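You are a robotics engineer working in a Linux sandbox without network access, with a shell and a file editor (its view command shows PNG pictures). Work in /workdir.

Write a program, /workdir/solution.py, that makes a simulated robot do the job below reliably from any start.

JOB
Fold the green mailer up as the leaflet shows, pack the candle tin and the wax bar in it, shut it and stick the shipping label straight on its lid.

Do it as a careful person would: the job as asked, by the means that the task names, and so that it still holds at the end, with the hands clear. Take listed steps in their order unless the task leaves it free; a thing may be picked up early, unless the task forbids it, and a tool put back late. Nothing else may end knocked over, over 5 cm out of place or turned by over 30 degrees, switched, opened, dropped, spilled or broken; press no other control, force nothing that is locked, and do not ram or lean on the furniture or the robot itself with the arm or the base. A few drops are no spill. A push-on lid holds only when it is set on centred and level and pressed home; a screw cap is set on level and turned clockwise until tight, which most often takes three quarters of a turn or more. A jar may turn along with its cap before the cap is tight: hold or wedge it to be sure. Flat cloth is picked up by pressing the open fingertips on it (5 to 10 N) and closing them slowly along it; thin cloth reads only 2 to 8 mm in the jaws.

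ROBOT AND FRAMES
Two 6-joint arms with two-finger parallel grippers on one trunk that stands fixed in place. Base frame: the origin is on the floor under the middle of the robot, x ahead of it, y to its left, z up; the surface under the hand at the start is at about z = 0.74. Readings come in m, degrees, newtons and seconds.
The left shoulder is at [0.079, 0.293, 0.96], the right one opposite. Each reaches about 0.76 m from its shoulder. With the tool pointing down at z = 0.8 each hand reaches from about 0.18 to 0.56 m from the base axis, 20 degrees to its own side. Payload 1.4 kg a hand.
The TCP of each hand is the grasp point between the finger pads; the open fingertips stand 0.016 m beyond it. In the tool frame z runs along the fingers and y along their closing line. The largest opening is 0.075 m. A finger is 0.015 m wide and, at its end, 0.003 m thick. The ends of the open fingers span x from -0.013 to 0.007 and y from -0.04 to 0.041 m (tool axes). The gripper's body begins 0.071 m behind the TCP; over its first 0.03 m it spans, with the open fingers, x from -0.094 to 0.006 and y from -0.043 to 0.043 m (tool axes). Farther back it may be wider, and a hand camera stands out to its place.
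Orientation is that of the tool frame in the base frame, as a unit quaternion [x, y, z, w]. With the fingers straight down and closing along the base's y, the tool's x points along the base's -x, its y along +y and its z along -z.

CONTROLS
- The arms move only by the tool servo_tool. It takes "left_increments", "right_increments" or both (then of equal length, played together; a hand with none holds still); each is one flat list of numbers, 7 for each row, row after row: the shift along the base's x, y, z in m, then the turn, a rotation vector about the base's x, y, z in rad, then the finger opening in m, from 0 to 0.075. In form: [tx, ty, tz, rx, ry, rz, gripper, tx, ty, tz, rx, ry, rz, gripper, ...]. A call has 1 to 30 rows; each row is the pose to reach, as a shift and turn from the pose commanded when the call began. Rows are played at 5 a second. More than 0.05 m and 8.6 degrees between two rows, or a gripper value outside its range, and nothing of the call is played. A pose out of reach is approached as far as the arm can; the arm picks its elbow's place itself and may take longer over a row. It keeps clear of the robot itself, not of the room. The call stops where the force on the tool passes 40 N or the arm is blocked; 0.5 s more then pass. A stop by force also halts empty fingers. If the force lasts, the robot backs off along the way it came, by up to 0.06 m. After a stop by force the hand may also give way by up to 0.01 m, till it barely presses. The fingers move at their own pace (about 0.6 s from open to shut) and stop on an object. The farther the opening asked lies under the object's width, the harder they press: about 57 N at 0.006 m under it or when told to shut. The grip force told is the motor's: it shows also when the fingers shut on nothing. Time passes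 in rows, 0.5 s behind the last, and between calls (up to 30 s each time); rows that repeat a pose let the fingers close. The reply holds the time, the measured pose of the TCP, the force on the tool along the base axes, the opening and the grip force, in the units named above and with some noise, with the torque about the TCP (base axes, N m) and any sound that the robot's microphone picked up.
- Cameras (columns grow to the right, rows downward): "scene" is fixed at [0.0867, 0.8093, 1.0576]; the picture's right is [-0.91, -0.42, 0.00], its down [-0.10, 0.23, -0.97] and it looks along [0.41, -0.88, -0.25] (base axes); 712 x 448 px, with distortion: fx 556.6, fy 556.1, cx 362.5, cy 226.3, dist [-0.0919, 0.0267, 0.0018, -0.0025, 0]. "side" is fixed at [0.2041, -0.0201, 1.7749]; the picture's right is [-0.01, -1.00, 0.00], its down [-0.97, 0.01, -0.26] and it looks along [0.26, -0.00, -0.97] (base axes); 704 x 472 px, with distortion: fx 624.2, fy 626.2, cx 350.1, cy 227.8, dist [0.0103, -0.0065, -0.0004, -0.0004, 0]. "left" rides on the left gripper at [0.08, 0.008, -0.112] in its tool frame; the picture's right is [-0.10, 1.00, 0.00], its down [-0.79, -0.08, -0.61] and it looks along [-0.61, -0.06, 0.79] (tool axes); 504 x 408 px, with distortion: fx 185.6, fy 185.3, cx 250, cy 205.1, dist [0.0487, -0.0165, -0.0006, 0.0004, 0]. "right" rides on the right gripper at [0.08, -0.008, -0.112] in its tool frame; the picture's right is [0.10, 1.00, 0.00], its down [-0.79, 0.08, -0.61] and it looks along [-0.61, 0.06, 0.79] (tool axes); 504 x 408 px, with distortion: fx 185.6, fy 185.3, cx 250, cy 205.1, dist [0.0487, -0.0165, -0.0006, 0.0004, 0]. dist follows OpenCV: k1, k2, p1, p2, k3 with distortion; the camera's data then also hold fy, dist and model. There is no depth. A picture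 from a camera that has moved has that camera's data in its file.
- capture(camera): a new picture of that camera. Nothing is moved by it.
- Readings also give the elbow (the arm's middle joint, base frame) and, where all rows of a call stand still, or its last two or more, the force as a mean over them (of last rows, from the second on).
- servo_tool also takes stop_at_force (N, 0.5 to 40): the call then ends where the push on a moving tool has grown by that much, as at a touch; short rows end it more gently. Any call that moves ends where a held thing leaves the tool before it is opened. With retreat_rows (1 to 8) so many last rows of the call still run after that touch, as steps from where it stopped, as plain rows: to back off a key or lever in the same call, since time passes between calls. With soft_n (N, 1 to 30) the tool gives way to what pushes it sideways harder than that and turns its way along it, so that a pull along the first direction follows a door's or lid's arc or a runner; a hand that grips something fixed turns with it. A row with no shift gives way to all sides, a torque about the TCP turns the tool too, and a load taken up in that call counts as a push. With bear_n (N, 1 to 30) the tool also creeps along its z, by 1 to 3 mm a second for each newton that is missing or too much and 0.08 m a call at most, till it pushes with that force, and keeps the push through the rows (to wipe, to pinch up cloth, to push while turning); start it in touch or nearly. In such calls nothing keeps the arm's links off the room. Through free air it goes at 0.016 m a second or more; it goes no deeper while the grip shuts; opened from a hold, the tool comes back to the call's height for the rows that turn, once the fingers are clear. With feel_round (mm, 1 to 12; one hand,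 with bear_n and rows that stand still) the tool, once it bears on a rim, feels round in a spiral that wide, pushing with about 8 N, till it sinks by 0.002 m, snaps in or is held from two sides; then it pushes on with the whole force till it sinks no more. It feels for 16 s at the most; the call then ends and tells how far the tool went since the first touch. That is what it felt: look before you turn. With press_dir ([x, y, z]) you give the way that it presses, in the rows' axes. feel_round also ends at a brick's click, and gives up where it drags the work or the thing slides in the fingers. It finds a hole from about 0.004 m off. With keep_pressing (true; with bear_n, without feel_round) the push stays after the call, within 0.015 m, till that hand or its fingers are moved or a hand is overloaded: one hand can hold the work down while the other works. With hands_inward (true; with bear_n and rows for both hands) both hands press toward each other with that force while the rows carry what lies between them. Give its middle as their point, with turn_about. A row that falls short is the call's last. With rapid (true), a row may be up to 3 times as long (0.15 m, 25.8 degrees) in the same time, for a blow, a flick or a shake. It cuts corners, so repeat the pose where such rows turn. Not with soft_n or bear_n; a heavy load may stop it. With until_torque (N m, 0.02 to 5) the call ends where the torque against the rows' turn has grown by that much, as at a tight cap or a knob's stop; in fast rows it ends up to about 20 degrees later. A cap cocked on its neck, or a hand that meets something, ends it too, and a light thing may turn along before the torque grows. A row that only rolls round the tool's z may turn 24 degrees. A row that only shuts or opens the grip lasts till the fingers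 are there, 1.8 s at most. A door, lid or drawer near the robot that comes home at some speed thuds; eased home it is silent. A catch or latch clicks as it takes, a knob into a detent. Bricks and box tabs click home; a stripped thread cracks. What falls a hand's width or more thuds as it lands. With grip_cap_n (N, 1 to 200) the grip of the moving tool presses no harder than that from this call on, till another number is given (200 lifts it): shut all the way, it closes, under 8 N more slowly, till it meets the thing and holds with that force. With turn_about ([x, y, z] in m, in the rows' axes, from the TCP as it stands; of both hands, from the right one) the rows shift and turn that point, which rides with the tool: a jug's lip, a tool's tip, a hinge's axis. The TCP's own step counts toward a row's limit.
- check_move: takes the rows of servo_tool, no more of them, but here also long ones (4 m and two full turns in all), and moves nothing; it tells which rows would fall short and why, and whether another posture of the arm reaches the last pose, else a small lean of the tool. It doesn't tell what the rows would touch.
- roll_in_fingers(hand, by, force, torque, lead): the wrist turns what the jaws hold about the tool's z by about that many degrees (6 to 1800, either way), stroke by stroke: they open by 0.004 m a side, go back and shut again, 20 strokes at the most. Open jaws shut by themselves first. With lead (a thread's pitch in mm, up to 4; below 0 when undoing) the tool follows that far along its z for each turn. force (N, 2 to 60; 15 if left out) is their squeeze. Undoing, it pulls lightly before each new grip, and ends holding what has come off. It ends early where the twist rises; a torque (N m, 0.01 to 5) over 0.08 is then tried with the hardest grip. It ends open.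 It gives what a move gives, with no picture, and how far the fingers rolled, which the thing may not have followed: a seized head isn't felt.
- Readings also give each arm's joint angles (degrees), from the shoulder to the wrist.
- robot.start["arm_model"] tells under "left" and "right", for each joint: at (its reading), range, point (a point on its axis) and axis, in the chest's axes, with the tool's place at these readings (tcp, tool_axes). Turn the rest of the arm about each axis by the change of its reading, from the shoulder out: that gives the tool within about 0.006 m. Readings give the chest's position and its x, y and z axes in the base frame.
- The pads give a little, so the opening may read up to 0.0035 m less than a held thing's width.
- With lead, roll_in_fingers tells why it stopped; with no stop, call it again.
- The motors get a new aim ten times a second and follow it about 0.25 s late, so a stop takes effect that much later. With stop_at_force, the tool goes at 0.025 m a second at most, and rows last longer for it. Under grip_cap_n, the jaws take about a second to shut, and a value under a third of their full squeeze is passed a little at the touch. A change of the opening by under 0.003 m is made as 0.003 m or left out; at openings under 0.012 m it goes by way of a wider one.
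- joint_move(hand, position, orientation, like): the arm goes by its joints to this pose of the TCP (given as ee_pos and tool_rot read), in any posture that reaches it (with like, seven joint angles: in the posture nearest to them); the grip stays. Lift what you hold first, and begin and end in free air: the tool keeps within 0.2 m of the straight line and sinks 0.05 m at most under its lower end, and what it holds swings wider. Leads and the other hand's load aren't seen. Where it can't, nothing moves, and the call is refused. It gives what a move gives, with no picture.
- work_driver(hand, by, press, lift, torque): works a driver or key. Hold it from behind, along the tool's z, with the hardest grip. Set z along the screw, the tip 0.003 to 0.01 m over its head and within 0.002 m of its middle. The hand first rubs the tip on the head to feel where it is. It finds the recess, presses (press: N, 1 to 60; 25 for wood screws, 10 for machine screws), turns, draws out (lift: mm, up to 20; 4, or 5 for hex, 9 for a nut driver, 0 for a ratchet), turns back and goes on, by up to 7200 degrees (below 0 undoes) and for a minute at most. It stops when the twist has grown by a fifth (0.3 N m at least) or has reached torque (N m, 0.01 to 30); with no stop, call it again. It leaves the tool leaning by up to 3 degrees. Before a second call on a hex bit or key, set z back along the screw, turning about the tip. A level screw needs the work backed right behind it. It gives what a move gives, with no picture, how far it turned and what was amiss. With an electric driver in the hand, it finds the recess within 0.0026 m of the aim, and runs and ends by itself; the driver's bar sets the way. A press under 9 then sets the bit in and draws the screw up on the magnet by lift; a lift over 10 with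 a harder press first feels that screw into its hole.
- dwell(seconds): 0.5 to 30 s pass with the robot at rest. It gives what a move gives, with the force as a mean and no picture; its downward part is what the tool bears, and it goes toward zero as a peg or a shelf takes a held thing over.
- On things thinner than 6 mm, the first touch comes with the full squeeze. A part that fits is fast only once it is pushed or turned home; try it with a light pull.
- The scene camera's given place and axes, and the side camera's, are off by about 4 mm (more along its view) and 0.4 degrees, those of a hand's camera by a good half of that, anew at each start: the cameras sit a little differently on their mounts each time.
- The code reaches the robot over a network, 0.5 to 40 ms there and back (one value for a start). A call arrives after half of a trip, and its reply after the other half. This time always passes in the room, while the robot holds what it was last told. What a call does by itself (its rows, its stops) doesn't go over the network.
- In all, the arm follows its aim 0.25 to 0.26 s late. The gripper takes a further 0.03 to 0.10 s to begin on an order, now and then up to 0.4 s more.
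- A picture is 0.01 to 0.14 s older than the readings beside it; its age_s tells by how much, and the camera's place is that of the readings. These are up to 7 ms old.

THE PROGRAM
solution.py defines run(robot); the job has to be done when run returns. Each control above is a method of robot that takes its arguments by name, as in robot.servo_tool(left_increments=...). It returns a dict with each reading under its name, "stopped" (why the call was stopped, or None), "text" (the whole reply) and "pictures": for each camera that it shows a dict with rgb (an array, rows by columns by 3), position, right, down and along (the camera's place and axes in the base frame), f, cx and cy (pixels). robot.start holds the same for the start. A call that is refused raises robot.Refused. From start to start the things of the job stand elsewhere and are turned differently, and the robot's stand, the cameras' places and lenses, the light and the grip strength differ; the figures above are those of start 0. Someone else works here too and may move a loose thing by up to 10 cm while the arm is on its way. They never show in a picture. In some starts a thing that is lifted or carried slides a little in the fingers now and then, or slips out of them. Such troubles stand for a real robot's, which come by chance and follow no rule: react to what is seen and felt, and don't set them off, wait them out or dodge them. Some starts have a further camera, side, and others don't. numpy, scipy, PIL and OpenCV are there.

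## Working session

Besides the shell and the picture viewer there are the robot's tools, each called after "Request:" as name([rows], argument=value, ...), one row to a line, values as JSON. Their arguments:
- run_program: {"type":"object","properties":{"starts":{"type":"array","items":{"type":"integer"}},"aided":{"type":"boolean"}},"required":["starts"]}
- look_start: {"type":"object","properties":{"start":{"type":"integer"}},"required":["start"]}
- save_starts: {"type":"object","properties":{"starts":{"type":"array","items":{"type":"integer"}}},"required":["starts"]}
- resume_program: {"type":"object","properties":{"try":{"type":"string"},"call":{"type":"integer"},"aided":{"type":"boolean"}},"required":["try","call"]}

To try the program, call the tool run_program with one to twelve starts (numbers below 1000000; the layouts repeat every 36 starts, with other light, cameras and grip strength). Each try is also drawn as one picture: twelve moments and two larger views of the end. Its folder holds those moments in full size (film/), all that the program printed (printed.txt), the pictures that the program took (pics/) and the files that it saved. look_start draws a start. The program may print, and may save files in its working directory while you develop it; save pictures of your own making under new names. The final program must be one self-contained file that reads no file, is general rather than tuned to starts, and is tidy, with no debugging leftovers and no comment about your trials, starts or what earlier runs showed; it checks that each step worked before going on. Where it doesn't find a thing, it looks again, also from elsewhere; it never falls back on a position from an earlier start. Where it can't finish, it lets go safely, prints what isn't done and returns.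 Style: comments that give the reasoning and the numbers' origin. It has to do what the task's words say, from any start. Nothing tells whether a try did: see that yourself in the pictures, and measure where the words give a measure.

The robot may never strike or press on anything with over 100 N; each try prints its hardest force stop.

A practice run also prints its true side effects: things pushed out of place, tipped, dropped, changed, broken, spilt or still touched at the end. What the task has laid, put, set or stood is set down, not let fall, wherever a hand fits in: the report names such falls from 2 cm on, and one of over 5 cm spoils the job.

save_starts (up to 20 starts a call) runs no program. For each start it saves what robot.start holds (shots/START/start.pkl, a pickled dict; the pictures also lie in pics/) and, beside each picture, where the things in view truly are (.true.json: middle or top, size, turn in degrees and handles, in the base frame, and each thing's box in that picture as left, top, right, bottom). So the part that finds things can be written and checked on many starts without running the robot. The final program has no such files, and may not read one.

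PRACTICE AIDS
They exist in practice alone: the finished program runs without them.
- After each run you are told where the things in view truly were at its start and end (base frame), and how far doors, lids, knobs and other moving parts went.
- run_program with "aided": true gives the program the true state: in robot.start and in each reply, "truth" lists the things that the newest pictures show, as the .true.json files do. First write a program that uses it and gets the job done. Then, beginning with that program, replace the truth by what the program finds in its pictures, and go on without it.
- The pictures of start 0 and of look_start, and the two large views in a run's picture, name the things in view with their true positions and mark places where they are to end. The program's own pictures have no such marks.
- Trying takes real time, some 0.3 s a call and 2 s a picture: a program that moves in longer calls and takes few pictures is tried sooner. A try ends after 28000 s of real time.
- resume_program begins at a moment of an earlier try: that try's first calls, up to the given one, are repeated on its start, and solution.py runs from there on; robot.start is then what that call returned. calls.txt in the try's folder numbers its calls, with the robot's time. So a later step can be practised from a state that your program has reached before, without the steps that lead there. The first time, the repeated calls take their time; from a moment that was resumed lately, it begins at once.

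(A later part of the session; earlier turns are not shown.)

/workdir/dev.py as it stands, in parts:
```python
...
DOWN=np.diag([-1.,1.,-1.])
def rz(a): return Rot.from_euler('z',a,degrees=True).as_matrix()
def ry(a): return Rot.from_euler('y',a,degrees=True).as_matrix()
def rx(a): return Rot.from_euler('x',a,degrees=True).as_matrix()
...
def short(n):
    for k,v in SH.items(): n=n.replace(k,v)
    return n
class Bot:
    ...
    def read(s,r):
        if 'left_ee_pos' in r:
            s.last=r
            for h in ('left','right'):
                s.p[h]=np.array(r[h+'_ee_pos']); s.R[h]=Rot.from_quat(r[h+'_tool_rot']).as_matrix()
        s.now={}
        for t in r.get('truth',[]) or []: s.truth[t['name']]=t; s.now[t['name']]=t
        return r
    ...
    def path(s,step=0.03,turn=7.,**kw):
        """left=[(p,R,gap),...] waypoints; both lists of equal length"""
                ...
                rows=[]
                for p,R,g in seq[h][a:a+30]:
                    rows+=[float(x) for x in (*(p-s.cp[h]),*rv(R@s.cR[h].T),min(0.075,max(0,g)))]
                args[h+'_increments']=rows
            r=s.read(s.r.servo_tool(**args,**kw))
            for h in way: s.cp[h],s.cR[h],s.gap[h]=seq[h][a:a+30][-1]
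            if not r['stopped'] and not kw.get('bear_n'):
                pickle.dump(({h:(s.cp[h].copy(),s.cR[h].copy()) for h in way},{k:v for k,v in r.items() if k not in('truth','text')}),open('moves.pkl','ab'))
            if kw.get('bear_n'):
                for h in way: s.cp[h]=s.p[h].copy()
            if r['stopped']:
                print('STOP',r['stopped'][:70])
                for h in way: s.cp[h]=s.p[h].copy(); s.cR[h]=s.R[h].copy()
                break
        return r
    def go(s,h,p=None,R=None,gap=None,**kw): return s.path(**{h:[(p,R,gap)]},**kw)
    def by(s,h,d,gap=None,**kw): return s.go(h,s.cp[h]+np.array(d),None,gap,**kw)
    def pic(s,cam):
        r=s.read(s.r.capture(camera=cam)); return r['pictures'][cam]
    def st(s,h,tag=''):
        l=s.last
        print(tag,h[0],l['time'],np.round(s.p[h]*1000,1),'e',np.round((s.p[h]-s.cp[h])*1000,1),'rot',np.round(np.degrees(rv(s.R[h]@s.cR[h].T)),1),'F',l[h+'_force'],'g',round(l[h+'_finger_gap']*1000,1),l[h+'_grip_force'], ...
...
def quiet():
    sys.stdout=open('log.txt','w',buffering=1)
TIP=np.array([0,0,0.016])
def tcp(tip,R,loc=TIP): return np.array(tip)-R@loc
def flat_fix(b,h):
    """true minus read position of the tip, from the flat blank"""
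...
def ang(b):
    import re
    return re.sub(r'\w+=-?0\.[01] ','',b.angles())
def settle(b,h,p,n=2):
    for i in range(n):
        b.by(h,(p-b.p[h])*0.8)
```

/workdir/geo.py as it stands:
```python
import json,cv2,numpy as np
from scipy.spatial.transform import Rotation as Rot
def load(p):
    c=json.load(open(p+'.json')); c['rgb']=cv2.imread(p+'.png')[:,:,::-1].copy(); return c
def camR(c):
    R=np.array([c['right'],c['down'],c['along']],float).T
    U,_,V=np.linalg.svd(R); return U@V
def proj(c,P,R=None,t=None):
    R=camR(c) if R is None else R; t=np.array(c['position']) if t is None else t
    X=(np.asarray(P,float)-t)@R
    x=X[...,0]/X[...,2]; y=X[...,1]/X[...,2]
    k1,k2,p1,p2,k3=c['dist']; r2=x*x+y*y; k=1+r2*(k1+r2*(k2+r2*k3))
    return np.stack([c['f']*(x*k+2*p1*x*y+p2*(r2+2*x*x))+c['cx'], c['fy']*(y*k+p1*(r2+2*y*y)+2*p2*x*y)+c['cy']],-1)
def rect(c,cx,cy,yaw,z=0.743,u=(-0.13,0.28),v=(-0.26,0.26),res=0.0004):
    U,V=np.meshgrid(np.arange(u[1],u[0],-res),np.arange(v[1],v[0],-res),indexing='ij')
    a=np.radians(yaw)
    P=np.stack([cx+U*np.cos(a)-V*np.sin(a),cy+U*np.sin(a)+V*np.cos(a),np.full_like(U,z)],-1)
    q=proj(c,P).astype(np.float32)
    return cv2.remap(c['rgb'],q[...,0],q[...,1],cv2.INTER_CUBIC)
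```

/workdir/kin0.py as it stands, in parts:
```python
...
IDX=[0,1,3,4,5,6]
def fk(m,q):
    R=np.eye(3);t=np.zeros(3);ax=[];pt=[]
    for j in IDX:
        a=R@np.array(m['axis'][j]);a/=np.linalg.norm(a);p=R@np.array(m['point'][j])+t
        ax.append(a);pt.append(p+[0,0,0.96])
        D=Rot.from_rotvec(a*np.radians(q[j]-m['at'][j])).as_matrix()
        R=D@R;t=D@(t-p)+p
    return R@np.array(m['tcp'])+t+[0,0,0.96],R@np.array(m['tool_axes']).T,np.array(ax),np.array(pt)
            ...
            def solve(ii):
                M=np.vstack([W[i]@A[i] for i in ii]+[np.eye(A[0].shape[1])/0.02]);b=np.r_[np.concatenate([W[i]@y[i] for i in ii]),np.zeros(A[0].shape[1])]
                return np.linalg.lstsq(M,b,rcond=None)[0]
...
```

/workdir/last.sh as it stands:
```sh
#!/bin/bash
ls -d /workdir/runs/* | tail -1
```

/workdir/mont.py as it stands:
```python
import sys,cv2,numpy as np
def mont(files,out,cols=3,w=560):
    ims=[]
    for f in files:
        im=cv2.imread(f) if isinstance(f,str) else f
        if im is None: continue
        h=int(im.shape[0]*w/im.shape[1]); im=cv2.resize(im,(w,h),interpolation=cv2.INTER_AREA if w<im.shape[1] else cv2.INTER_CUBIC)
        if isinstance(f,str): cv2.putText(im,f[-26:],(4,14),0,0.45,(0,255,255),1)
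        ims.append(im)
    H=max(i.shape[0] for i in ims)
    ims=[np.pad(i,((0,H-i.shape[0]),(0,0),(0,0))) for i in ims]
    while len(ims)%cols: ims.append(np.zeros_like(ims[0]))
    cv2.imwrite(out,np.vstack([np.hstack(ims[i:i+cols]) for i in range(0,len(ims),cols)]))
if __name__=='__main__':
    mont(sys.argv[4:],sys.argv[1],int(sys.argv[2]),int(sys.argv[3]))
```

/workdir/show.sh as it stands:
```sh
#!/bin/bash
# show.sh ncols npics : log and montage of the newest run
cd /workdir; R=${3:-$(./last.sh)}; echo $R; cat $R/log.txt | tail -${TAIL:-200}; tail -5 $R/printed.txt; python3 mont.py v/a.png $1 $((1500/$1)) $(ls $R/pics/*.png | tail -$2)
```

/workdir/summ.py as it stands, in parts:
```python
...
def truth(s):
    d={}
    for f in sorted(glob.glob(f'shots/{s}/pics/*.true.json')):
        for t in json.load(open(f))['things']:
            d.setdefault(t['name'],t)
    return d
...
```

```bash
cd /workdir; R=$(./last.sh); cat $R/log.txt | sed 's/ g [0-9. ]*$//'
```

```text
 r 3.5 [ 375.  -332.1  771.7] e [-5.  -2.1  3.7] rot [-0.3  1.  -0.3] F [-0.3, 0.4, 1.1]
 r 4.2 [ 379.3 -332.3  767.7] e [-0.7 -2.3  1.7] rot [-0.5  0.1 -0.2] F [-2.3, 0.7, 1.5]
 r 4.9 [ 379.2 -332.6  766. ] e [-0.8 -2.6  2. ] rot [-0.5  0.1 -0.2] F [-1.0, 0.7, 1.5]
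 r 5.6 [ 379.3 -332.1  764.2] e [-0.7 -2.1  2.2] rot [-0.5  0.  -0.2] F [0.2, 0.4, 1.6]
 r 6.4 [ 379.7 -331.8  762. ] e [-0.3 -1.8  2. ] rot [-0.5  0.  -0.1] F [0.0, 0.5, 2.5]
 r 7.1 [ 379.8 -331.4  759.6] e [-0.2 -1.4  1.6] rot [-0.5  0.  -0.1] F [-1.4, -0.1, 2.1]
 r 7.8 [ 380.  -331.2  758.1] e [ 0.  -1.2  2.1] rot [-0.5  0.  -0.1] F [-0.5, -0.7, 1.8]
 r 8.5 [ 379.  -331.1  755.5] e [-1.  -1.1  1.5] rot [-0.3  0.2 -0.1] F [-3.1, -1.1, 1.4]
 r 9.2 [ 379.1 -331.2  754.5] e [-0.9 -1.2  2.5] rot [-0.3  0.1 -0.1] F [1.7, 0.5, 4.4]
 r 10.0 [ 378.9 -331.1  754.2] e [-1.1 -1.1  4.2] rot [-0.5  0.1  0. ] F [0.7, -0.5, 9.1]
 r 10.7 [ 378.8 -331.1  753.8] e [-1.2 -1.1  5.8] rot [-0.5  0.2  0. ] F [-0.2, -0.6, 14.0]
 r 11.4 [ 379.7 -330.7  753.9] e [-8.3 -0.7  5.9] rot [-0.5  1.7  0.1] F [-3.5, -2.0, 13.3]
 r 12.1 [ 376.9 -331.4  753.3] e [ 4.9 -1.4  5.3] rot [-0.6 -1.  -0.1] F [4.3, 0.0, 19.7]
 r 12.9 [ 378.8 -329.3  753.4] e [-1.2 -7.3  5.4] rot [-1.7  0.2  0.7] F [-1.4, -3.0, 17.7]
 r 13.6 [ 378.7 -334.5  753.8] e [-1.3  3.5  5.8] rot [ 0.6  0.6 -0.6] F [-1.5, 2.5, 14.5]
 r 14.3 [ 378.9 -331.1  753.6] e [-1.1 -1.1  5.6] rot [0.  0.6 0.2] F [1.1, -0.9, 15.0]
 r 15.0 [ 379.1 -331.   754. ] e [-0.9 -1.   4. ] rot [-0.2  0.6  0.3] F [1.5, -0.7, 11.4]
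 r 15.8 [ 379.3 -331.1  754.6] e [-0.7 -1.1  2.6] rot [-0.2  0.5  0.3] F [2.9, -0.9, 9.2]
 r 16.5 [ 379.3 -331.4  755. ] e [-0.7 -1.4  1. ] rot [-0.2  0.2  0.2] F [3.4, -0.9, 5.2]
 r 17.2 [ 379.2 -331.4  755.4] e [-0.8 -1.4 -0.6] rot [-0.2  0.2  0.2] F [2.2, -1.3, 0.0]
 r 17.9 [ 379.1 -331.   755.9] e [-0.9 -1.  -2.1] rot [-0.2  0.1  0.3] F [3.2, -0.8, -2.1]
 r 18.6 [ 380.4 -331.1  764.9] e [ 0.4 -1.1 -3.1] rot [-0.2 -0.2  0.3] F [0.5, -1.0, -2.1]
bear2 r 20.8 [ 379.5 -330.6  764. ] e [0. 0. 0.] rot [-0.2  0.   0.3] F [-0.3, -0.5, 1.9]
{'stopped': None}
after r 21.5 [ 379.5 -330.6  764. ] e [0. 0. 0.] rot [-0.2  0.   0.3] F [-0.4, -0.7, 1.0]
slide r 24.0 [ 400.8 -330.9  755.8] e [0. 0. 0.] rot [-0.3 -0.5  0.3] F [-3.2, -0.3, 1.2]
after r 24.7 [ 400.9 -330.8  755.9] e [0.1 0.1 0.1] rot [-0.3 -0.5  0.3] F [-3.8, -0.6, 1.7]
up r 25.4 [ 403.1 -330.6  781.6] e [ 2.3  0.3 -4.2] rot [-0.2 -0.9  0.5] F [0.0, -0.7, -1.1]
 r 27.9 [ 377.6 -336.9  769.7] e [-2.4 -0.1  3.2] rot [-0.3  0.9 -0.4] F [-0.6, 0.4, 1.8]
 r 28.6 [ 380.2 -338.1  766.5] e [ 0.2 -1.3  2. ] rot [-0.5 -0.  -0.4] F [-0.2, -0.8, 2.0]
 r 29.3 [ 379.4 -337.6  763.5] e [-0.6 -0.8  1. ] rot [-0.5  0.1 -0.4] F [-0.9, -0.9, 1.4]
 r 30.1 [ 379.4 -337.7  761.9] e [-0.6 -0.9  1.4] rot [-0.5 -0.  -0.4] F [0.0, 0.2, 2.6]
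 r 30.8 [ 379.1 -337.4  759.1] e [-0.9 -0.6  0.6] rot [-0.5 -0.  -0.4] F [-1.1, -0.2, 1.9]
 r 31.5 [ 379.  -337.1  757.2] e [-1.  -0.3  0.7] rot [-0.5 -0.  -0.4] F [-0.6, -0.1, 2.0]
 r 32.2 [ 378.9 -337.5  755. ] e [-1.1 -0.7  0.5] rot [-0.5 -0.  -0.4] F [-0.8, -0.2, 2.4]
 r 32.9 [ 378.9 -337.2  754.2] e [-1.1 -0.4  1.7] rot [-0.5 -0.  -0.4] F [1.9, -1.2, 5.7]
 r 33.7 [ 378.9 -337.2  753.8] e [-1.1 -0.4  3.3] rot [-0.3 -0.  -0.4] F [-2.8, 0.4, 8.6]
 r 34.4 [ 379.  -337.3  753.3] e [-1.  -0.5  4.8] rot [-0.  -0.  -0.5] F [-1.5, -2.2, 12.2]
 r 35.1 [ 380.1 -336.9  753.5] e [-7.9 -0.1  5. ] rot [-0.   1.7 -0.2] F [-3.8, -4.5, 12.0]
 r 35.8 [ 376.9 -336.8  753.2] e [ 4.9 -0.   4.7] rot [-0.  -0.9 -0.8] F [5.1, -5.8, 15.9]
 r 36.5 [ 379.  -335.5  753. ] e [-1.  -6.7  4.5] rot [-1.5  0.   0.4] F [-0.9, -7.0, 16.0]
 r 37.3 [ 378.9 -339.7  753.4] e [-1.1  5.1  4.9] rot [ 0.9  0.5 -1.2] F [-3.0, 1.4, 6.6]
 r 38.0 [ 378.8 -336.9  753.5] e [-1.2 -0.1  5. ] rot [ 0.5  0.1 -0.4] F [3.4, -6.9, 11.5]
 r 38.7 [ 378.8 -336.8  753.8] e [-1.2 -0.   3.3] rot [ 0.3  0.1 -0.3] F [3.2, -6.1, 6.9]
 r 39.4 [ 379.1 -336.8  754.2] e [-0.9 -0.   1.7] rot [ 0.1  0.2 -0.2] F [0.6, -4.5, 6.2]
 r 40.2 [ 379.1 -336.8  754.7] e [-0.9 -0.   0.2] rot [-0.   0.1 -0.1] F [1.6, -4.7, 3.2]
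 r 40.9 [ 378.9 -337.   755.2] e [-1.1 -0.2 -1.3] rot [-0.   0.  -0.1] F [4.0, -3.1, -0.7]
 r 41.6 [ 379.2 -336.2  755.8] e [-0.8  0.6 -2.7] rot [-0.2 -0.  -0. ] F [1.5, -1.6, -3.2]
 r 42.3 [ 379.8 -336.7  765.2] e [-0.2  0.1 -3.3] rot [-0.2 -0.2 -0. ] F [-0.4, -0.8, -1.2]
bear2 r 44.5 [ 378.8 -334.   764.1] e [0. 0. 0.] rot [-0.  -0.   0.2] F [0.5, -0.2, 1.5]
{'stopped': None}
after r 45.2 [ 378.8 -334.   764.1] e [0. 0. 0.] rot [-0.  -0.   0.2] F [-0.6, -0.9, 1.4]
slide r 47.7 [ 400.4 -331.6  755.9] e [0. 0. 0.] rot [-0.4 -0.5  0.3] F [-4.4, 0.5, 1.6]
after r 48.4 [ 400.3 -331.5  755.9] e [-0.1  0.1  0. ] rot [-0.4 -0.5  0.3] F [-4.0, 0.8, 2.2]
up r 49.1 [ 401.7 -332.1  781.6] e [ 1.3 -0.5 -4.3] rot [-0.4 -0.6  0.2] F [0.7, -0.2, -2.0]
 r 53.8 [ 304.3 -203.9  763.7] e [-7.7 -3.9 -2.2] rot [-1.   1.9 -0.4] F [0.2, 0.9, 1.2]
 r 54.5 [ 309.8 -199.1  762.9] e [-2.2  0.9 -1. ] rot [ 0.2  0.5 -0.3] F [-1.8, 0.8, 2.0]
 r 55.2 [ 309.6 -198.4  761.5] e [-2.4  1.6 -0.4] rot [ 0.3  0.4 -0.3] F [-0.2, -0.1, 2.2]
 r 56.0 [ 309.6 -198.9  759.2] e [-2.4  1.1 -0.7] rot [ 0.2  0.5 -0.2] F [0.1, 0.4, 2.4]
 r 56.7 [ 309.1 -198.7  756.7] e [-2.9  1.3 -1.2] rot [ 0.1  0.6 -0.1] F [-1.4, -1.8, 2.5]
 r 57.4 [ 309.4 -199.6  756.1] e [-2.6  0.4  0.2] rot [-0.2  0.4 -0.3] F [-5.1, -0.2, 11.5]
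 r 58.1 [ 309.2 -200.   755.5] e [-2.8  0.   1.6] rot [-0.6  0.2 -0.3] F [-15.0, 4.9, 25.6]
STOP stopped in row 1 (right hand): the force on the tool passed its limit 
 r 59.1 [ 309.6 -199.9  756.1] e [0. 0. 0.] rot [0. 0. 0.] F [-7.0, 2.5, 13.8]
 r 59.8 [ 298.7 -198.5  756.3] e [5.1 1.4 0.2] rot [ 0.3 -1.   0.7] F [1.9, 1.0, -1.5]
 r 60.5 [ 300.2 -197.3  756.2] e [-1.4 -5.4  0.1] rot [-1.4 -0.3 -0.1] F [-5.7, -2.1, 10.1]
 r 61.2 [ 300.7 -201.4  755.9] e [-0.9  6.5 -0.2] rot [ 1.6 -0.3 -0.5] F [-18.6, 11.3, 27.9]
 r 62.0 [ 300.6 -199.5  755.9] e [-1.   0.4 -0.2] rot [ 0.2 -0.1  0.1] F [-13.3, 3.2, 21.9]
 r 62.7 [ 300.8 -199.2  756.4] e [-0.8  0.7 -1.7] rot [0.3 0.  0.1] F [-8.6, 3.2, 8.0]
 r 63.4 [ 301.6 -199.3  757.6] e [ 0.   0.6 -2.5] rot [ 0.4 -0.2 -0.1] F [0.4, 1.4, -4.3]
 r 64.1 [ 302. -199.  760.] e [ 0.4  0.9 -2.1] rot [ 0.5 -0.3 -0.1] F [1.2, 1.4, -3.7]
 r 64.8 [ 302.1 -199.3  762.2] e [ 0.5  0.6 -1.9] rot [ 0.5 -0.3 -0.1] F [0.6, 1.5, -2.9]
 r 65.6 [ 302.1 -199.3  764.8] e [ 0.5  0.6 -1.3] rot [ 0.5 -0.3 -0.1] F [0.3, 0.7, -2.2]
 r 66.3 [ 303.4 -199.2  775.1] e [ 1.8  0.7 -1. ] rot [ 0.8 -0.6 -0.1] F [0.6, 0.5, -2.5]
bear2 r 68.4 [ 301.6 -202.   772.6] e [0. 0. 0.] rot [ 0.2  0.1 -0.5] F [-0.6, 0.0, 1.9]
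{'stopped': None, 'stops so far': '1, the hardest at 52 N'}
after r 69.1 [ 301.6 -202.   772.6] e [0. 0. 0.] rot [ 0.2  0.1 -0.5] F [-1.1, -0.5, 2.4]
slide r 71.7 [ 324.3 -203.8  769.7] e [0. 0. 0.] rot [-0.5 -0.2 -0.8] F [-2.6, -1.1, 2.2]
after r 72.4 [ 324.5 -203.7  769.6] e [ 0.2  0.1 -0.1] rot [-0.5 -0.2 -0.8] F [-2.6, -0.7, 3.0]
up r 73.1 [ 330.1 -198.   800.7] e [5.8 5.8 1. ] rot [ 0.9 -1.9 -0.4] F [-0.3, -0.4, -1.3]
```

```bash
cd /workdir; cat > ident.py <<'E'
import pickle,sys,numpy as np
from kin0 import fk,IDX
from geo import Rot
np.set_printoptions(precision=2,suppress=True,linewidth=170)
def loadall(f):
    o=[];fh=open(f,'rb')
    while 1:
        try:o.append(pickle.load(fh))
        except EOFError: return o
if __name__=='__main__':
    run=sys.argv[1]
    am=pickle.load(open(run+'/am.pkl','rb'))
    for cmd,l in loadall(run+'/moves.pkl')[int(sys.argv[2]):int(sys.argv[3])]:
        for h,(cp,cR) in cmd.items():
            q=np.array(l[h+'_joint angles']);p,R,ax,pt=fk(am[h],q)
            p=np.array(l[h+'_ee_pos']);R=Rot.from_quat(l[h+'_tool_rot']).as_matrix()
            J=np.vstack([np.cross(ax,p-pt).T,ax.T])
            dq=np.linalg.solve(J,np.r_[p-cp,Rot.from_matrix(R@cR.T).as_rotvec()])
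            tau=J.T@np.r_[l[h+'_force'],l[h+'_torque']]
            print(l['time'],'dq',np.degrees(dq),'tau',tau)
E
python3 ident.py runs/009_start0 4 23
```

```text
5.6 dq [-0.16 -0.43  0.11  0.27  0.46  0.07] tau [ 0.09 -0.49 -0.27  0.06 -0.03  0.06]
6.4 dq [-0.09 -0.34  0.02  0.29  0.46  0.02] tau [ 0.13 -0.69 -0.29  0.17 -0.02  0.05]
7.1 dq [-0.03 -0.27  0.01  0.22  0.46  0.09] tau [-0.05 -0.28  0.35  0.5   0.08 -0.04]
7.8 dq [ 0.01 -0.32 -0.05  0.34  0.46  0.12] tau [-0.22 -0.41 -0.03  0.23  0.17 -0.05]
8.5 dq [-0.03 -0.21 -0.02  0.43  0.36  0.08] tau [-0.5   0.23  1.08  0.82  0.27 -0.  ]
9.2 dq [-0.05 -0.43  0.05  0.46  0.35  0.06] tau [ 0.17 -1.63 -1.26 -0.17 -0.11  0.06]
10.0 dq [ 0.03 -0.72  0.08  0.72  0.47  0.03] tau [-0.18 -2.84 -1.53  0.27  0.1   0.01]
10.7 dq [ 0.03 -0.89 -0.07  1.16  0.48  0.03] tau [-0.25 -4.16 -1.86  0.67  0.12  0.02]
11.4 dq [ 0.07 -0.84  0.25  2.26  0.6  -0.03] tau [-0.79 -3.4  -0.5   1.39  0.39 -0.05]
12.1 dq [ 0.06 -0.85 -0.32  0.09  0.49  0.16] tau [ 0.16 -6.68 -4.47 -0.17  0.05 -0.03]
12.9 dq [-0.29 -0.82 -0.04  0.95  1.73 -0.97] tau [-1.02 -5.18 -2.05  0.96  0.61 -0.13]
13.6 dq [ 0.22 -0.64 -0.46  1.71 -0.52  0.79] tau [ 0.74 -4.13 -1.39  0.96 -0.29  0.12]
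14.3 dq [-0.14 -0.55 -0.56  1.68  0.05 -0.36] tau [-0.27 -4.83 -2.62  0.33  0.14 -0.02]
15.0 dq [-0.   -0.3  -0.54  1.39  0.28 -0.34] tau [-0.17 -3.9  -2.36 -0.    0.09 -0.04]
15.8 dq [-0.02 -0.14 -0.43  1.01  0.27 -0.36] tau [-0.22 -3.42 -2.53 -0.33  0.14 -0.02]
16.5 dq [-0.09 -0.08 -0.11  0.39  0.25 -0.32] tau [-0.18 -2.27 -2.14 -0.59  0.15 -0.04]
17.2 dq [-0.09  0.15 -0.03  0.09  0.25 -0.32] tau [-0.38 -0.52 -1.   -0.6   0.17 -0.03]
17.9 dq [-0.02  0.26  0.2  -0.36  0.24 -0.36] tau [-0.13 -0.04 -1.06 -0.88  0.08 -0.06]
18.6 dq [-0.03  0.33  0.29 -0.87  0.21 -0.38] tau [-0.27  0.49  0.04 -0.26  0.18 -0.07]
```

```bash
cd /workdir
cat >> dev.py <<'E'
def touch(b,h,lim=6.,step=0.0015,n=20):
    for i in range(n):
        b.by(h,[0,0,-step])
        if b.last[h+'_force'][2]>lim: break
    b.st(h,'touch')
E
cat > solution.py <<'E'
import sys; sys.path.insert(0,'/workdir')
from dev import *
def run(robot):
    quiet()
    b=Bot(robot)
    C=np.array([0.432,-0.019,0.74])
    RL=rx(-10)@DOWN
    RR=ry(-15)@rz(90)@DOWN
    G=0.03
    b.path(left=[(tcp(C+[0.02,0.04,0.05],RL),RL,0.003)],right=[(C+[-0.13,-0.15,0.12],rz(60)@DOWN,G)])
    b.go('left',tcp(C+[0.02,0.04,0.008],RL)); b.st('left')
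    touch(b,'left',15)
    loc=np.array([0,G/2,0.016]); 
    if (RR@loc)[0]>(RR@TIP)[0]: loc[1]*=-1
    b.go('right',tcp(C+[-0.118,-0.05,0.015],RR,loc),RR); b.st('right')
    d=flat_fix(b,'right')
    settle(b,'right',tcp(C+[-0.114,-0.04,0.007],RR,loc)-d); b.st('right')
    touch(b,'right',5.5,0.001)
    flat_fix(b,'right')
    b.by('right',[0,0,0.003]); b.st('right')
    for i in range(7):
        b.by('right',[0.003,0,0.0002]); b.st('right')
    b.pic('right');b.pic('scene')
    for i in range(8):
        b.by('right',[0.0005,0,0.001]); b.st('right')
    b.pic('right');b.pic('scene')
    for i in range(6):
        b.by('right',[0.002,0,0.004]); b.st('right')
    b.pic('right'); b.pic('scene')
    for i in range(4):
        b.by('right',[0.01,0,0.004]); b.st('right')
    b.pic('right'); b.pic('scene'); b.st('left')
    for i in range(3):
        b.by('right',[-0.02,0,-0.004]); b.st('right')
    b.read(robot.dwell(seconds=10)); print(ang(b))
E
```

```text
(no output)
```

Request:
run_program(starts=[0], aided=true)

```text
start 0: the program ran to its end; ended at 51 s after 62 calls; force stops 0; side effects: sp mailer is still touched; picture: runs/010_start0/film.png
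truly, at the start (base frame, m): green mailer middle [0.432, -0.019, 0.741], turned -91.0 degrees; candle tin middle [0.351, 0.291, 0.75], turned -88.0 degrees; green mailer inside top [0.436, -0.02, 0.743], turned -91.0 degrees; wax bar middle [0.488, 0.309, 0.749], turned -94.0 degrees; shipping label middle [0.538, -0.319, 0.815], turned -87.0 degrees; green mailer right front ear middle [0.354, -0.128, 0.741], turned to -0.0 degrees (shut 90.0, open 0.0); green mailer front wall middle [0.354, -0.018, 0.741], turned to 0.0 degrees (shut 90.0, open 0.0); green mailer left inner wall middle [0.435, 0.174, 0.741], turned to -0.0 degrees (shut 90.0, open 0.0); green mailer left front ear middle [0.358, 0.092, 0.741], turned to -0.0 degrees (shut 90.0, open 0.0); green mailer left wall top middle [0.435, 0.14, 0.741], turned to -0.0 degrees (shut 90.0, open 0.0); green mailer left outer wall middle [0.434, 0.106, 0.741], turned to -0.0 degrees (shut 90.0, open 0.0); green mailer right outer wall middle [0.43, -0.144, 0.741], turned to -0.0 degrees (shut 90.0, open 0.0); green mailer right wall top middle [0.43, -0.179, 0.741], turned to -0.0 degrees (shut 90.0, open 0.0); green mailer right inner wall middle [0.429, -0.213, 0.741], turned to -0.0 degrees (shut 90.0, open 0.0); green mailer left back ear middle [0.51, 0.089, 0.741], turned to 0.0 degrees (shut 90.0, open 0.0); green mailer right back ear middle [0.507, -0.131, 0.741], turned to 0.0 degrees (shut 90.0, open 0.0)
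truly, at the end (base frame, m): green mailer middle [0.435, -0.021, 0.741], turned -89.0 degrees; candle tin middle [0.351, 0.291, 0.75], turned -88.0 degrees; green mailer inside top [0.439, -0.021, 0.743], turned -89.0 degrees; wax bar middle [0.488, 0.309, 0.749], turned -94.0 degrees; shipping label middle [0.538, -0.319, 0.815], turned -87.0 degrees; green mailer front wall middle [0.357, -0.022, 0.742], turned to 1.0 degrees (shut 90.0, open 0.0); green mailer left outer wall middle [0.433, 0.104, 0.742], turned to 0.0 degrees (shut 90.0, open 0.0); green mailer back wall middle [0.513, -0.02, 0.741], turned to -0.0 degrees (shut 90.0, open 0.0); green mailer left back ear middle [0.51, 0.09, 0.742], turned to 0.0 degrees (shut 90.0, open 0.0); green mailer right front ear middle [0.36, -0.132, 0.742], turned to 0.0 degrees (shut 90.0, open 0.0); green mailer left wall top middle [0.433, 0.138, 0.742], turned to -0.0 degrees (shut 90.0, open 0.0); green mailer left front ear middle [0.357, 0.088, 0.742], turned to 0.0 degrees (shut 90.0, open 0.0); green mailer right outer wall middle [0.437, -0.146, 0.742], turned to -0.0 degrees (shut 90.0, open 0.0); green mailer left inner wall middle [0.432, 0.172, 0.742], turned to -0.0 degrees (shut 90.0, open 0.0); green mailer left lid wing middle [0.587, 0.086, 0.742], turned to 0.0 degrees (shut 90.0, open 0.0); green mailer lid middle [0.589, -0.019, 0.742], turned to 0.0 degrees (shut 90.0, open 0.0)
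truly, parts that move: green mailer right front ear turns from 90 (shut) to 0 (open) degrees: -0 at the start, -0 to -0 on the way, 0 at the end; green mailer front wall turns from 90 (shut) to 0 (open) degrees: 0 at the start, 0 to 2.5 on the way, 1 at the end; green mailer left inner wall turns from 90 (shut) to 0 (open) degrees: -0 at the start, -0 to -0 on the way, -0 at the end; green mailer left front ear turns from 90 (shut) to 0 (open) degrees: -0 at the start, -0 to -0 on the way, 0 at the end; green mailer left wall top turns from 90 (shut) to 0 (open) degrees: -0 at the start, -0 to -0 on the way, -0 at the end; green mailer left outer wall turns from 90 (shut) to 0 (open) degrees: -0 at the start, -0 to -0 on the way, 0 at the end; green mailer right outer wall turns from 90 (shut) to 0 (open) degrees: -0 at the start, -0 to -0 on the way, -0 at the end; green mailer right wall top turns from 90 (shut) to 0 (open) degrees: -0 at the start, -0 to -0 on the way, 0 at the end
```

```bash
cd /workdir; ./show.sh 4 8
```

```text
/workdir/runs/010_start0
 l 3.3 [449.4  27.2 766.7] e [-2.6  3.4  2.9] rot [ 0.7  0.2 -0.6] F [-0.6, 0.2, 1.6] g 2.0 0.1  |432 -19 741 y-91 t0
touch l 11.2 [451.3  25.7 757.9] e [-0.7  1.9 10.6] rot [-0.1  0.2 -0.4] F [5.3, 1.7, 16.7] g 2.0 0.1  |432 -20 741 y-91 t0
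 r 12.8 [316.1 -71.1 774.5] e [-8.2 -2.1  0.2] rot [ 0.3  1.7 -1. ] F [-2.2, -2.6, 0.4] g 30.0 0.0  |432 -20 741 y-91 t0
fix right 118 0.11 [-3.1904 -9.7023  2.2882] [-0.3665 -0.175  -2.5888]
 r 15.3 [331.9 -49.6 764.7] e [-1.5  1.6  1.3] rot [0.8 0.2 0. ] F [-1.7, -3.4, 1.7] g 30.0 0.0  |432 -20 741 y-91 t0
touch r 18.2 [331.6 -51.5 761.9] e [-1.8 -0.3  2.5] rot [ 0.3  0.5 -0. ] F [0.4, 1.4, 5.7] g 30.0 0.0  |432 -20 741 y-91 t0
fix right 96 0.21 [-3.0207 -9.0218  2.1904] [-0.4041 -0.2399 -2.4551]
 r 20.0 [332.2 -51.7 762.2] e [-1.2 -0.5 -0.2] rot [ 0.3  0.5 -0.2] F [-1.8, -1.0, 2.8] g 30.0 0.4  |432 -20 741 y-91 t0
 r 20.7 [334.1 -51.8 762.5] e [-2.3 -0.6 -0.1] rot [ 0.4  0.3 -0.3] F [-3.6, -2.4, 0.8] g 30.2 0.4  |432 -20 741 y-91 t0
 r 21.4 [334.5 -52.  762.7] e [-4.9 -0.8 -0.1] rot [ 0.3  0.8 -0.5] F [-4.3, -2.2, 1.6] g 30.2 1.1  |432 -20 741 y-91 t0
 r 22.1 [335.  -52.4 762.2] e [-7.4 -1.2 -0.8] rot [ 0.3  1.3 -0.6] F [-5.9, -2.4, 1.7] g 30.2 1.1  |432 -20 741 y-91 t0
 r 22.9 [335.6 -52.6 761.7] e [-9.8 -1.4 -1.5] rot [ 0.4  2.2 -0.7] F [-5.8, -2.1, 2.5] g 30.2 1.3  |432 -20 741 y-91 t0
 r 23.6 [336.  -52.8 761.5] e [-12.4  -1.6  -1.9] rot [ 0.3  2.6 -0.7] F [-7.7, -2.8, 3.0] g 30.2 2.2  |432 -20 741 y-91 t0
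 r 24.3 [337.7 -53.9 761.7] e [-13.7  -2.7  -1.9] rot [ 0.2  3.1 -0.8] F [-7.2, -2.7, 1.6] g 30.5 1.9  |433 -20 741 y-90 t0
 r 25.0 [338.2 -54.2 761.2] e [-16.2  -3.   -2.6] rot [ 0.2  3.7 -0.8] F [-8.5, -2.2, 3.5] g 30.5 2.3  |433 -20 741 y-90 t0
 r 25.8 [338.4 -54.2 761.3] e [-16.5  -3.   -3.5] rot [ 0.1  3.8 -0.8] F [-9.1, -1.9, 2.7] g 30.5 2.6  |433 -20 741 y-90 t0
 r 26.5 [339.2 -54.7 762.3] e [-16.2  -3.5  -3.5] rot [ 0.   3.9 -0.8] F [-7.8, -1.8, 0.6] g 30.5 2.3  F=0.5 |434 -20 741 y-90 t0
 r 27.2 [339.7 -55.2 762.6] e [-16.2  -4.   -4.2] rot [ 0.   4.  -0.8] F [-7.0, -2.2, -1.3] g 30.5 2.5  F=0.6 |434 -21 741 y-90 t0
 r 28.0 [339.6 -55.3 763.1] e [-16.8  -4.1  -4.7] rot [-0.1  4.  -0.7] F [-6.1, -2.1, -1.2] g 30.5 2.3  F=1.1 |434 -21 741 y-90 t0
 r 28.7 [339.7 -55.3 763.4] e [-17.2  -4.1  -5.4] rot [-0.1  4.  -0.7] F [-5.9, 0.2, -2.0] g 30.5 3.0  F=1.3 |434 -21 741 y-90 t0
 r 29.4 [339.9 -55.2 763.8] e [-17.5  -4.   -6. ] rot [-0.2  4.  -0.7] F [-5.6, -0.9, -2.9] g 30.5 2.3  F=1.5 |434 -21 741 y-90 t0
 r 30.1 [340.5 -55.5 764.6] e [-17.4  -4.3  -6.2] rot [-0.3  4.2 -0.7] F [-6.7, -0.2, -1.8] g 30.5 3.1  F=2.4 |434 -21 741 y-90 t0
 r 30.8 [340.8 -55.8 765. ] e [-17.6  -4.6  -6.8] rot [-0.3  4.2 -0.7] F [-6.2, 0.2, -3.2] g 30.5 1.6  F=2.5 |434 -21 741 y-89 t0
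 r 31.6 [354.8 -52.8 772.7] e [-5.6 -1.6 -3.1] rot [ 0.2  1.4 -0.3] F [0.1, 1.4, -2.2] g 30.0 0.0  F=1.0 |435 -21 741 y-89 t0
 r 32.3 [360.4 -50.7 777.3] e [-2.   0.5 -2.5] rot [ 0.6  0.5 -0.2] F [-0.9, 1.0, -3.1] g 30.0 0.0  F=1.0 |435 -21 741 y-89 t0
 r 33.0 [363.3 -50.5 780.5] e [-1.1  0.7 -3.3] rot [ 0.7  0.4 -0.3] F [-0.5, 0.3, -3.5] g 30.0 0.1  F=1.0 |435 -21 741 y-89 t0
 r 33.8 [365.5 -50.2 785. ] e [-0.9  1.  -2.8] rot [ 0.7  0.2 -0.3] F [-0.3, 0.3, -2.8] g 30.0 0.1  F=1.0 |435 -21 741 y-89 t0
 r 34.5 [367.2 -50.6 788.2] e [-1.2  0.6 -3.6] rot [ 0.6  0.1 -0.3] F [-0.5, 0.3, -1.8] g 30.0 0.0  F=1.0 |435 -21 741 y-89 t0
 r 35.2 [369.5 -51.  792.6] e [-0.9  0.2 -3.2] rot [ 0.6  0.1 -0.3] F [0.6, 0.4, -2.8] g 30.0 0.0  F=1.0 |435 -21 741 y-89 t0
 r 36.0 [380.5 -49.7 799.6] e [ 0.1  1.5 -0.2] rot [ 1.  -0.4 -0.4] F [-3.0, -4.0, 0.5] g 30.0 0.0  F=1.0 |435 -21 741 y-89 t0
 r 36.7 [390.8 -50.3 804.6] e [0.4 0.9 0.8] rot [ 0.9 -0.6 -0.5] F [-3.5, -2.6, 0.8] g 30.0 0.1  F=1.0 |435 -21 741 y-89 t0
 r 37.4 [399.6 -50.9 808.3] e [-0.8  0.3  0.5] rot [ 0.8 -0.7 -0.5] F [-3.4, -3.8, 1.4] g 30.0 0.0  F=1.0 |435 -21 741 y-89 t0
 r 38.1 [399.1 -51.3 808.5] e [-11.3  -0.1  -3.3] rot [ 0.5 -0.5 -0.3] F [-3.5, -3.4, 0.8] g 30.0 0.1  F=1.0 |435 -21 741 y-89 t0
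 l 38.1 [452.3  24.4 757.9] e [ 0.3  0.6 10.6] rot [-0.4  0.1 -0.1] F [-0.8, 3.5, 15.9] g 2.0 0.1  F=1.0 |435 -21 741 y-89 t0
 r 38.9 [376.8 -55.5 801.3] e [-13.6  -4.3  -6.5] rot [-0.7  0.8  0.6] F [2.7, 2.8, -1.9] g 30.0 0.0  F=1.0 |435 -21 741 y-89 t0
 r 39.6 [356.3 -54.2 797. ] e [-14.1  -3.   -6.8] rot [-0.4  1.   0.8] F [3.0, 3.4, -2.7] g 30.0 0.1  F=1.0 |435 -21 741 y-89 t0
 r 40.4 [335.3 -54.6 793.3] e [-15.1  -3.4  -6.5] rot [-0.4  1.   0.8] F [2.0, 3.2, -2.5] g 30.0 0.0  F=1.0 |435 -21 741 y-89 t0
F=1.0 |435 -21 741 y-89 t0
```

```bash
cd /workdir; python3 - <<'E'
s=open('dev.py').read()
s=s.replace("""            if kw.get('bear_n'):
""","""            ex={k:v for k,v in r.items() if not k.startswith(('chest','truth','pictures','text','time','stopped','stops so')) and not k.endswith(('_ee_pos','_tool_rot','force','_torque','_gap','angles','_elbow','z of'))}
            if ex: print('EXTRA',ex)
            if kw.get('bear_n'):
""")
s+='''
def A(b,n): 
    for k,t in b.truth.items():
        if short(k)==n: return t['now']
'''
open('dev.py','w').write(s)
E
cat > solution.py <<'E'
import sys; sys.path.insert(0,'/workdir')
from dev import *
def run(robot):
    quiet()
    b=Bot(robot); h='right'
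    C=np.array([0.432,-0.019,0.74])
    RL=rx(-10)@rz(-30)@DOWN
    RR=ry(-30)@rz(90)@DOWN
    G=0.04
    b.path(left=[(tcp(C+[0.025,0.04,0.05],RL),RL,0.003)],right=[(C+[-0.13,-0.15,0.12],rz(60)@DOWN,G)])
    b.go('left',tcp(C+[0.025,0.04,0.004],RL))
    touch(b,'left',15)
    loc=np.array([0,G/2,0.016]); 
    if (RR@loc)[0]>(RR@TIP)[0]: loc[1]*=-1
    b.go(h,tcp(C+[-0.118,-0.05,0.015],RR,loc),RR)
    d=flat_fix(b,h)
    for k in range(3):
        P0=tcp(np.r_[b.truth['green mailer']['centre'][:2],0.74]+[-0.115,-0.035,0.006],RR,loc)-d
        b.go(h,P0); settle(b,h,P0); b.st(h)
        touch(b,h,5.5,0.001)
        b.by(h,[0,0,0.003]); b.st(h)
        x0=b.p[h][0]
        for i in range(7):
            b.by(h,[0.003,0,0.0003]); b.st(h)
        if A(b,'F')>5: break
        c=b.cp[h].copy()
        b.path(right=[(c+[0.0003*i,0,0.002*i],) for i in range(1,8)]); b.st(h,'lift')
        b.pic(h)
        if A(b,'F')>5: break
        b.by(h,[-0.025,0,0.0]); b.st(h,'back')
    b.pic('scene')
    H=np.r_[b.truth['green mailer']['centre'][:2],0.74]+[-0.046,-0.045,0.003]
    def at(a,r): return H+r*np.array([-np.cos(np.radians(a)),0,np.sin(np.radians(a))])
    b.by(h,[-0.03,0,0]); b.st(h,'free')
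    loc=np.array([0,-G/2*0,0.016])
    b.go(h,tcp(at(0,0.085)+[0,0,0.01],RR,loc)-d,RR,0.003)
    b.go(h,tcp(at(0,0.085)+[0,0,0.001],RR,loc)-d); settle(b,h,b.cp[h].copy()); b.st(h)
    a0=0
    for a1 in (20,45,70,90,110,130):
        b.path(right=[(tcp(at(a,0.05)+[-0.003,0,0.001],RR,loc)-d,) for a in range(0,a1+1,5)]); b.st(h,'fold %d'%a1)
        b.pic(h)
        b.path(right=[(tcp(at(a,0.05)+[-0.003,0,0.001],RR,loc)-d,) for a in range(a1,-1,-10)]); b.st(h,'rel')
        b.read(robot.dwell(seconds=5)); print(ang(b))
    b.pic('scene')
    b.read(robot.dwell(seconds=30)); print(ang(b))
E
```

```text
(no output)
```

Request:
run_program(starts=[0], aided=true)

```text
start 0: the program ran to its end; ended at 155 s after 97 calls; force stops 1, the hardest at 46 N; side effects: sp mailer is still touched; sp mailer front is still touched; picture: runs/011_start0/film.png
truly, at the start (base frame, m): green mailer middle [0.432, -0.019, 0.741], turned -91.0 degrees; candle tin middle [0.351, 0.291, 0.75], turned -88.0 degrees; green mailer inside top [0.436, -0.02, 0.743], turned -91.0 degrees; wax bar middle [0.488, 0.309, 0.749], turned -94.0 degrees; shipping label middle [0.538, -0.319, 0.815], turned -87.0 degrees; green mailer right front ear middle [0.354, -0.128, 0.741], turned to -0.0 degrees (shut 90.0, open 0.0); green mailer front wall middle [0.354, -0.018, 0.741], turned to 0.0 degrees (shut 90.0, open 0.0); green mailer left inner wall middle [0.435, 0.174, 0.741], turned to -0.0 degrees (shut 90.0, open 0.0); green mailer left front ear middle [0.358, 0.092, 0.741], turned to -0.0 degrees (shut 90.0, open 0.0); green mailer left wall top middle [0.435, 0.14, 0.741], turned to -0.0 degrees (shut 90.0, open 0.0); green mailer left outer wall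 middle [0.434, 0.106, 0.741], turned to -0.0 degrees (shut 90.0, open 0.0); green mailer right outer wall middle [0.43, -0.144, 0.741], turned to -0.0 degrees (shut 90.0, open 0.0); green mailer right wall top middle [0.43, -0.179, 0.741], turned to -0.0 degrees (shut 90.0, open 0.0); green mailer right inner wall middle [0.429, -0.213, 0.741], turned to -0.0 degrees (shut 90.0, open 0.0); green mailer left back ear middle [0.51, 0.089, 0.741], turned to 0.0 degrees (shut 90.0, open 0.0); green mailer right back ear middle [0.507, -0.131, 0.741], turned to 0.0 degrees (shut 90.0, open 0.0)
truly, at the end (base frame, m): green mailer middle [0.438, -0.022, 0.741], turned -88.0 degrees; candle tin middle [0.351, 0.291, 0.75], turned -88.0 degrees; green mailer inside top [0.442, -0.022, 0.743], turned -88.0 degrees; wax bar middle [0.488, 0.309, 0.749], turned -94.0 degrees; shipping label middle [0.538, -0.319, 0.815], turned -87.0 degrees; green mailer front wall middle [0.361, -0.025, 0.741], turned to -0.0 degrees (shut 90.0, open 0.0); green mailer right front ear middle [0.366, -0.135, 0.742], turned to 0.0 degrees (shut 90.0, open 0.0); green mailer left outer wall middle [0.433, 0.103, 0.742], turned to 0.0 degrees (shut 90.0, open 0.0); green mailer back wall middle [0.516, -0.019, 0.741], turned to -0.0 degrees (shut 90.0, open 0.0); green mailer left back ear middle [0.51, 0.091, 0.742], turned to 0.0 degrees (shut 90.0, open 0.0); green mailer left wall top middle [0.432, 0.138, 0.742], turned to -0.0 degrees (shut 90.0, open 0.0); green mailer left front ear middle [0.357, 0.085, 0.742], turned to 0.0 degrees (shut 90.0, open 0.0); green mailer right outer wall middle [0.443, -0.147, 0.741], turned to 0.0 degrees (shut 90.0, open 0.0); green mailer left lid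 wing middle [0.588, 0.089, 0.742], turned to 0.0 degrees (shut 90.0, open 0.0); green mailer lid middle [0.593, -0.016, 0.742], turned to 0.0 degrees (shut 90.0, open 0.0); green mailer left inner wall middle [0.43, 0.172, 0.742], turned to -0.0 degrees (shut 90.0, open 0.0)
truly, parts that move: green mailer right front ear turns from 90 (shut) to 0 (open) degrees: -0 at the start, -0 to -0 on the way, 0 at the end; green mailer front wall turns from 90 (shut) to 0 (open) degrees: 0 at the start, 0 to 0.8 on the way, -0 at the end; green mailer left inner wall turns from 90 (shut) to 0 (open) degrees: -0 at the start, -0 to -0 on the way, -0 at the end; green mailer left front ear turns from 90 (shut) to 0 (open) degrees: -0 at the start, -0 to -0 on the way, 0 at the end; green mailer left wall top turns from 90 (shut) to 0 (open) degrees: -0 at the start, -0 to -0 on the way, -0 at the end; green mailer left outer wall turns from 90 (shut) to 0 (open) degrees: -0 at the start, -0 to -0 on the way, 0 at the end; green mailer right outer wall turns from 90 (shut) to 0 (open) degrees: -0 at the start, -0 to -0 on the way, 0 at the end; green mailer right wall top turns from 90 (shut) to 0 (open) degrees: -0 at the start, -0 to -0 on the way, 0 at the end
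```

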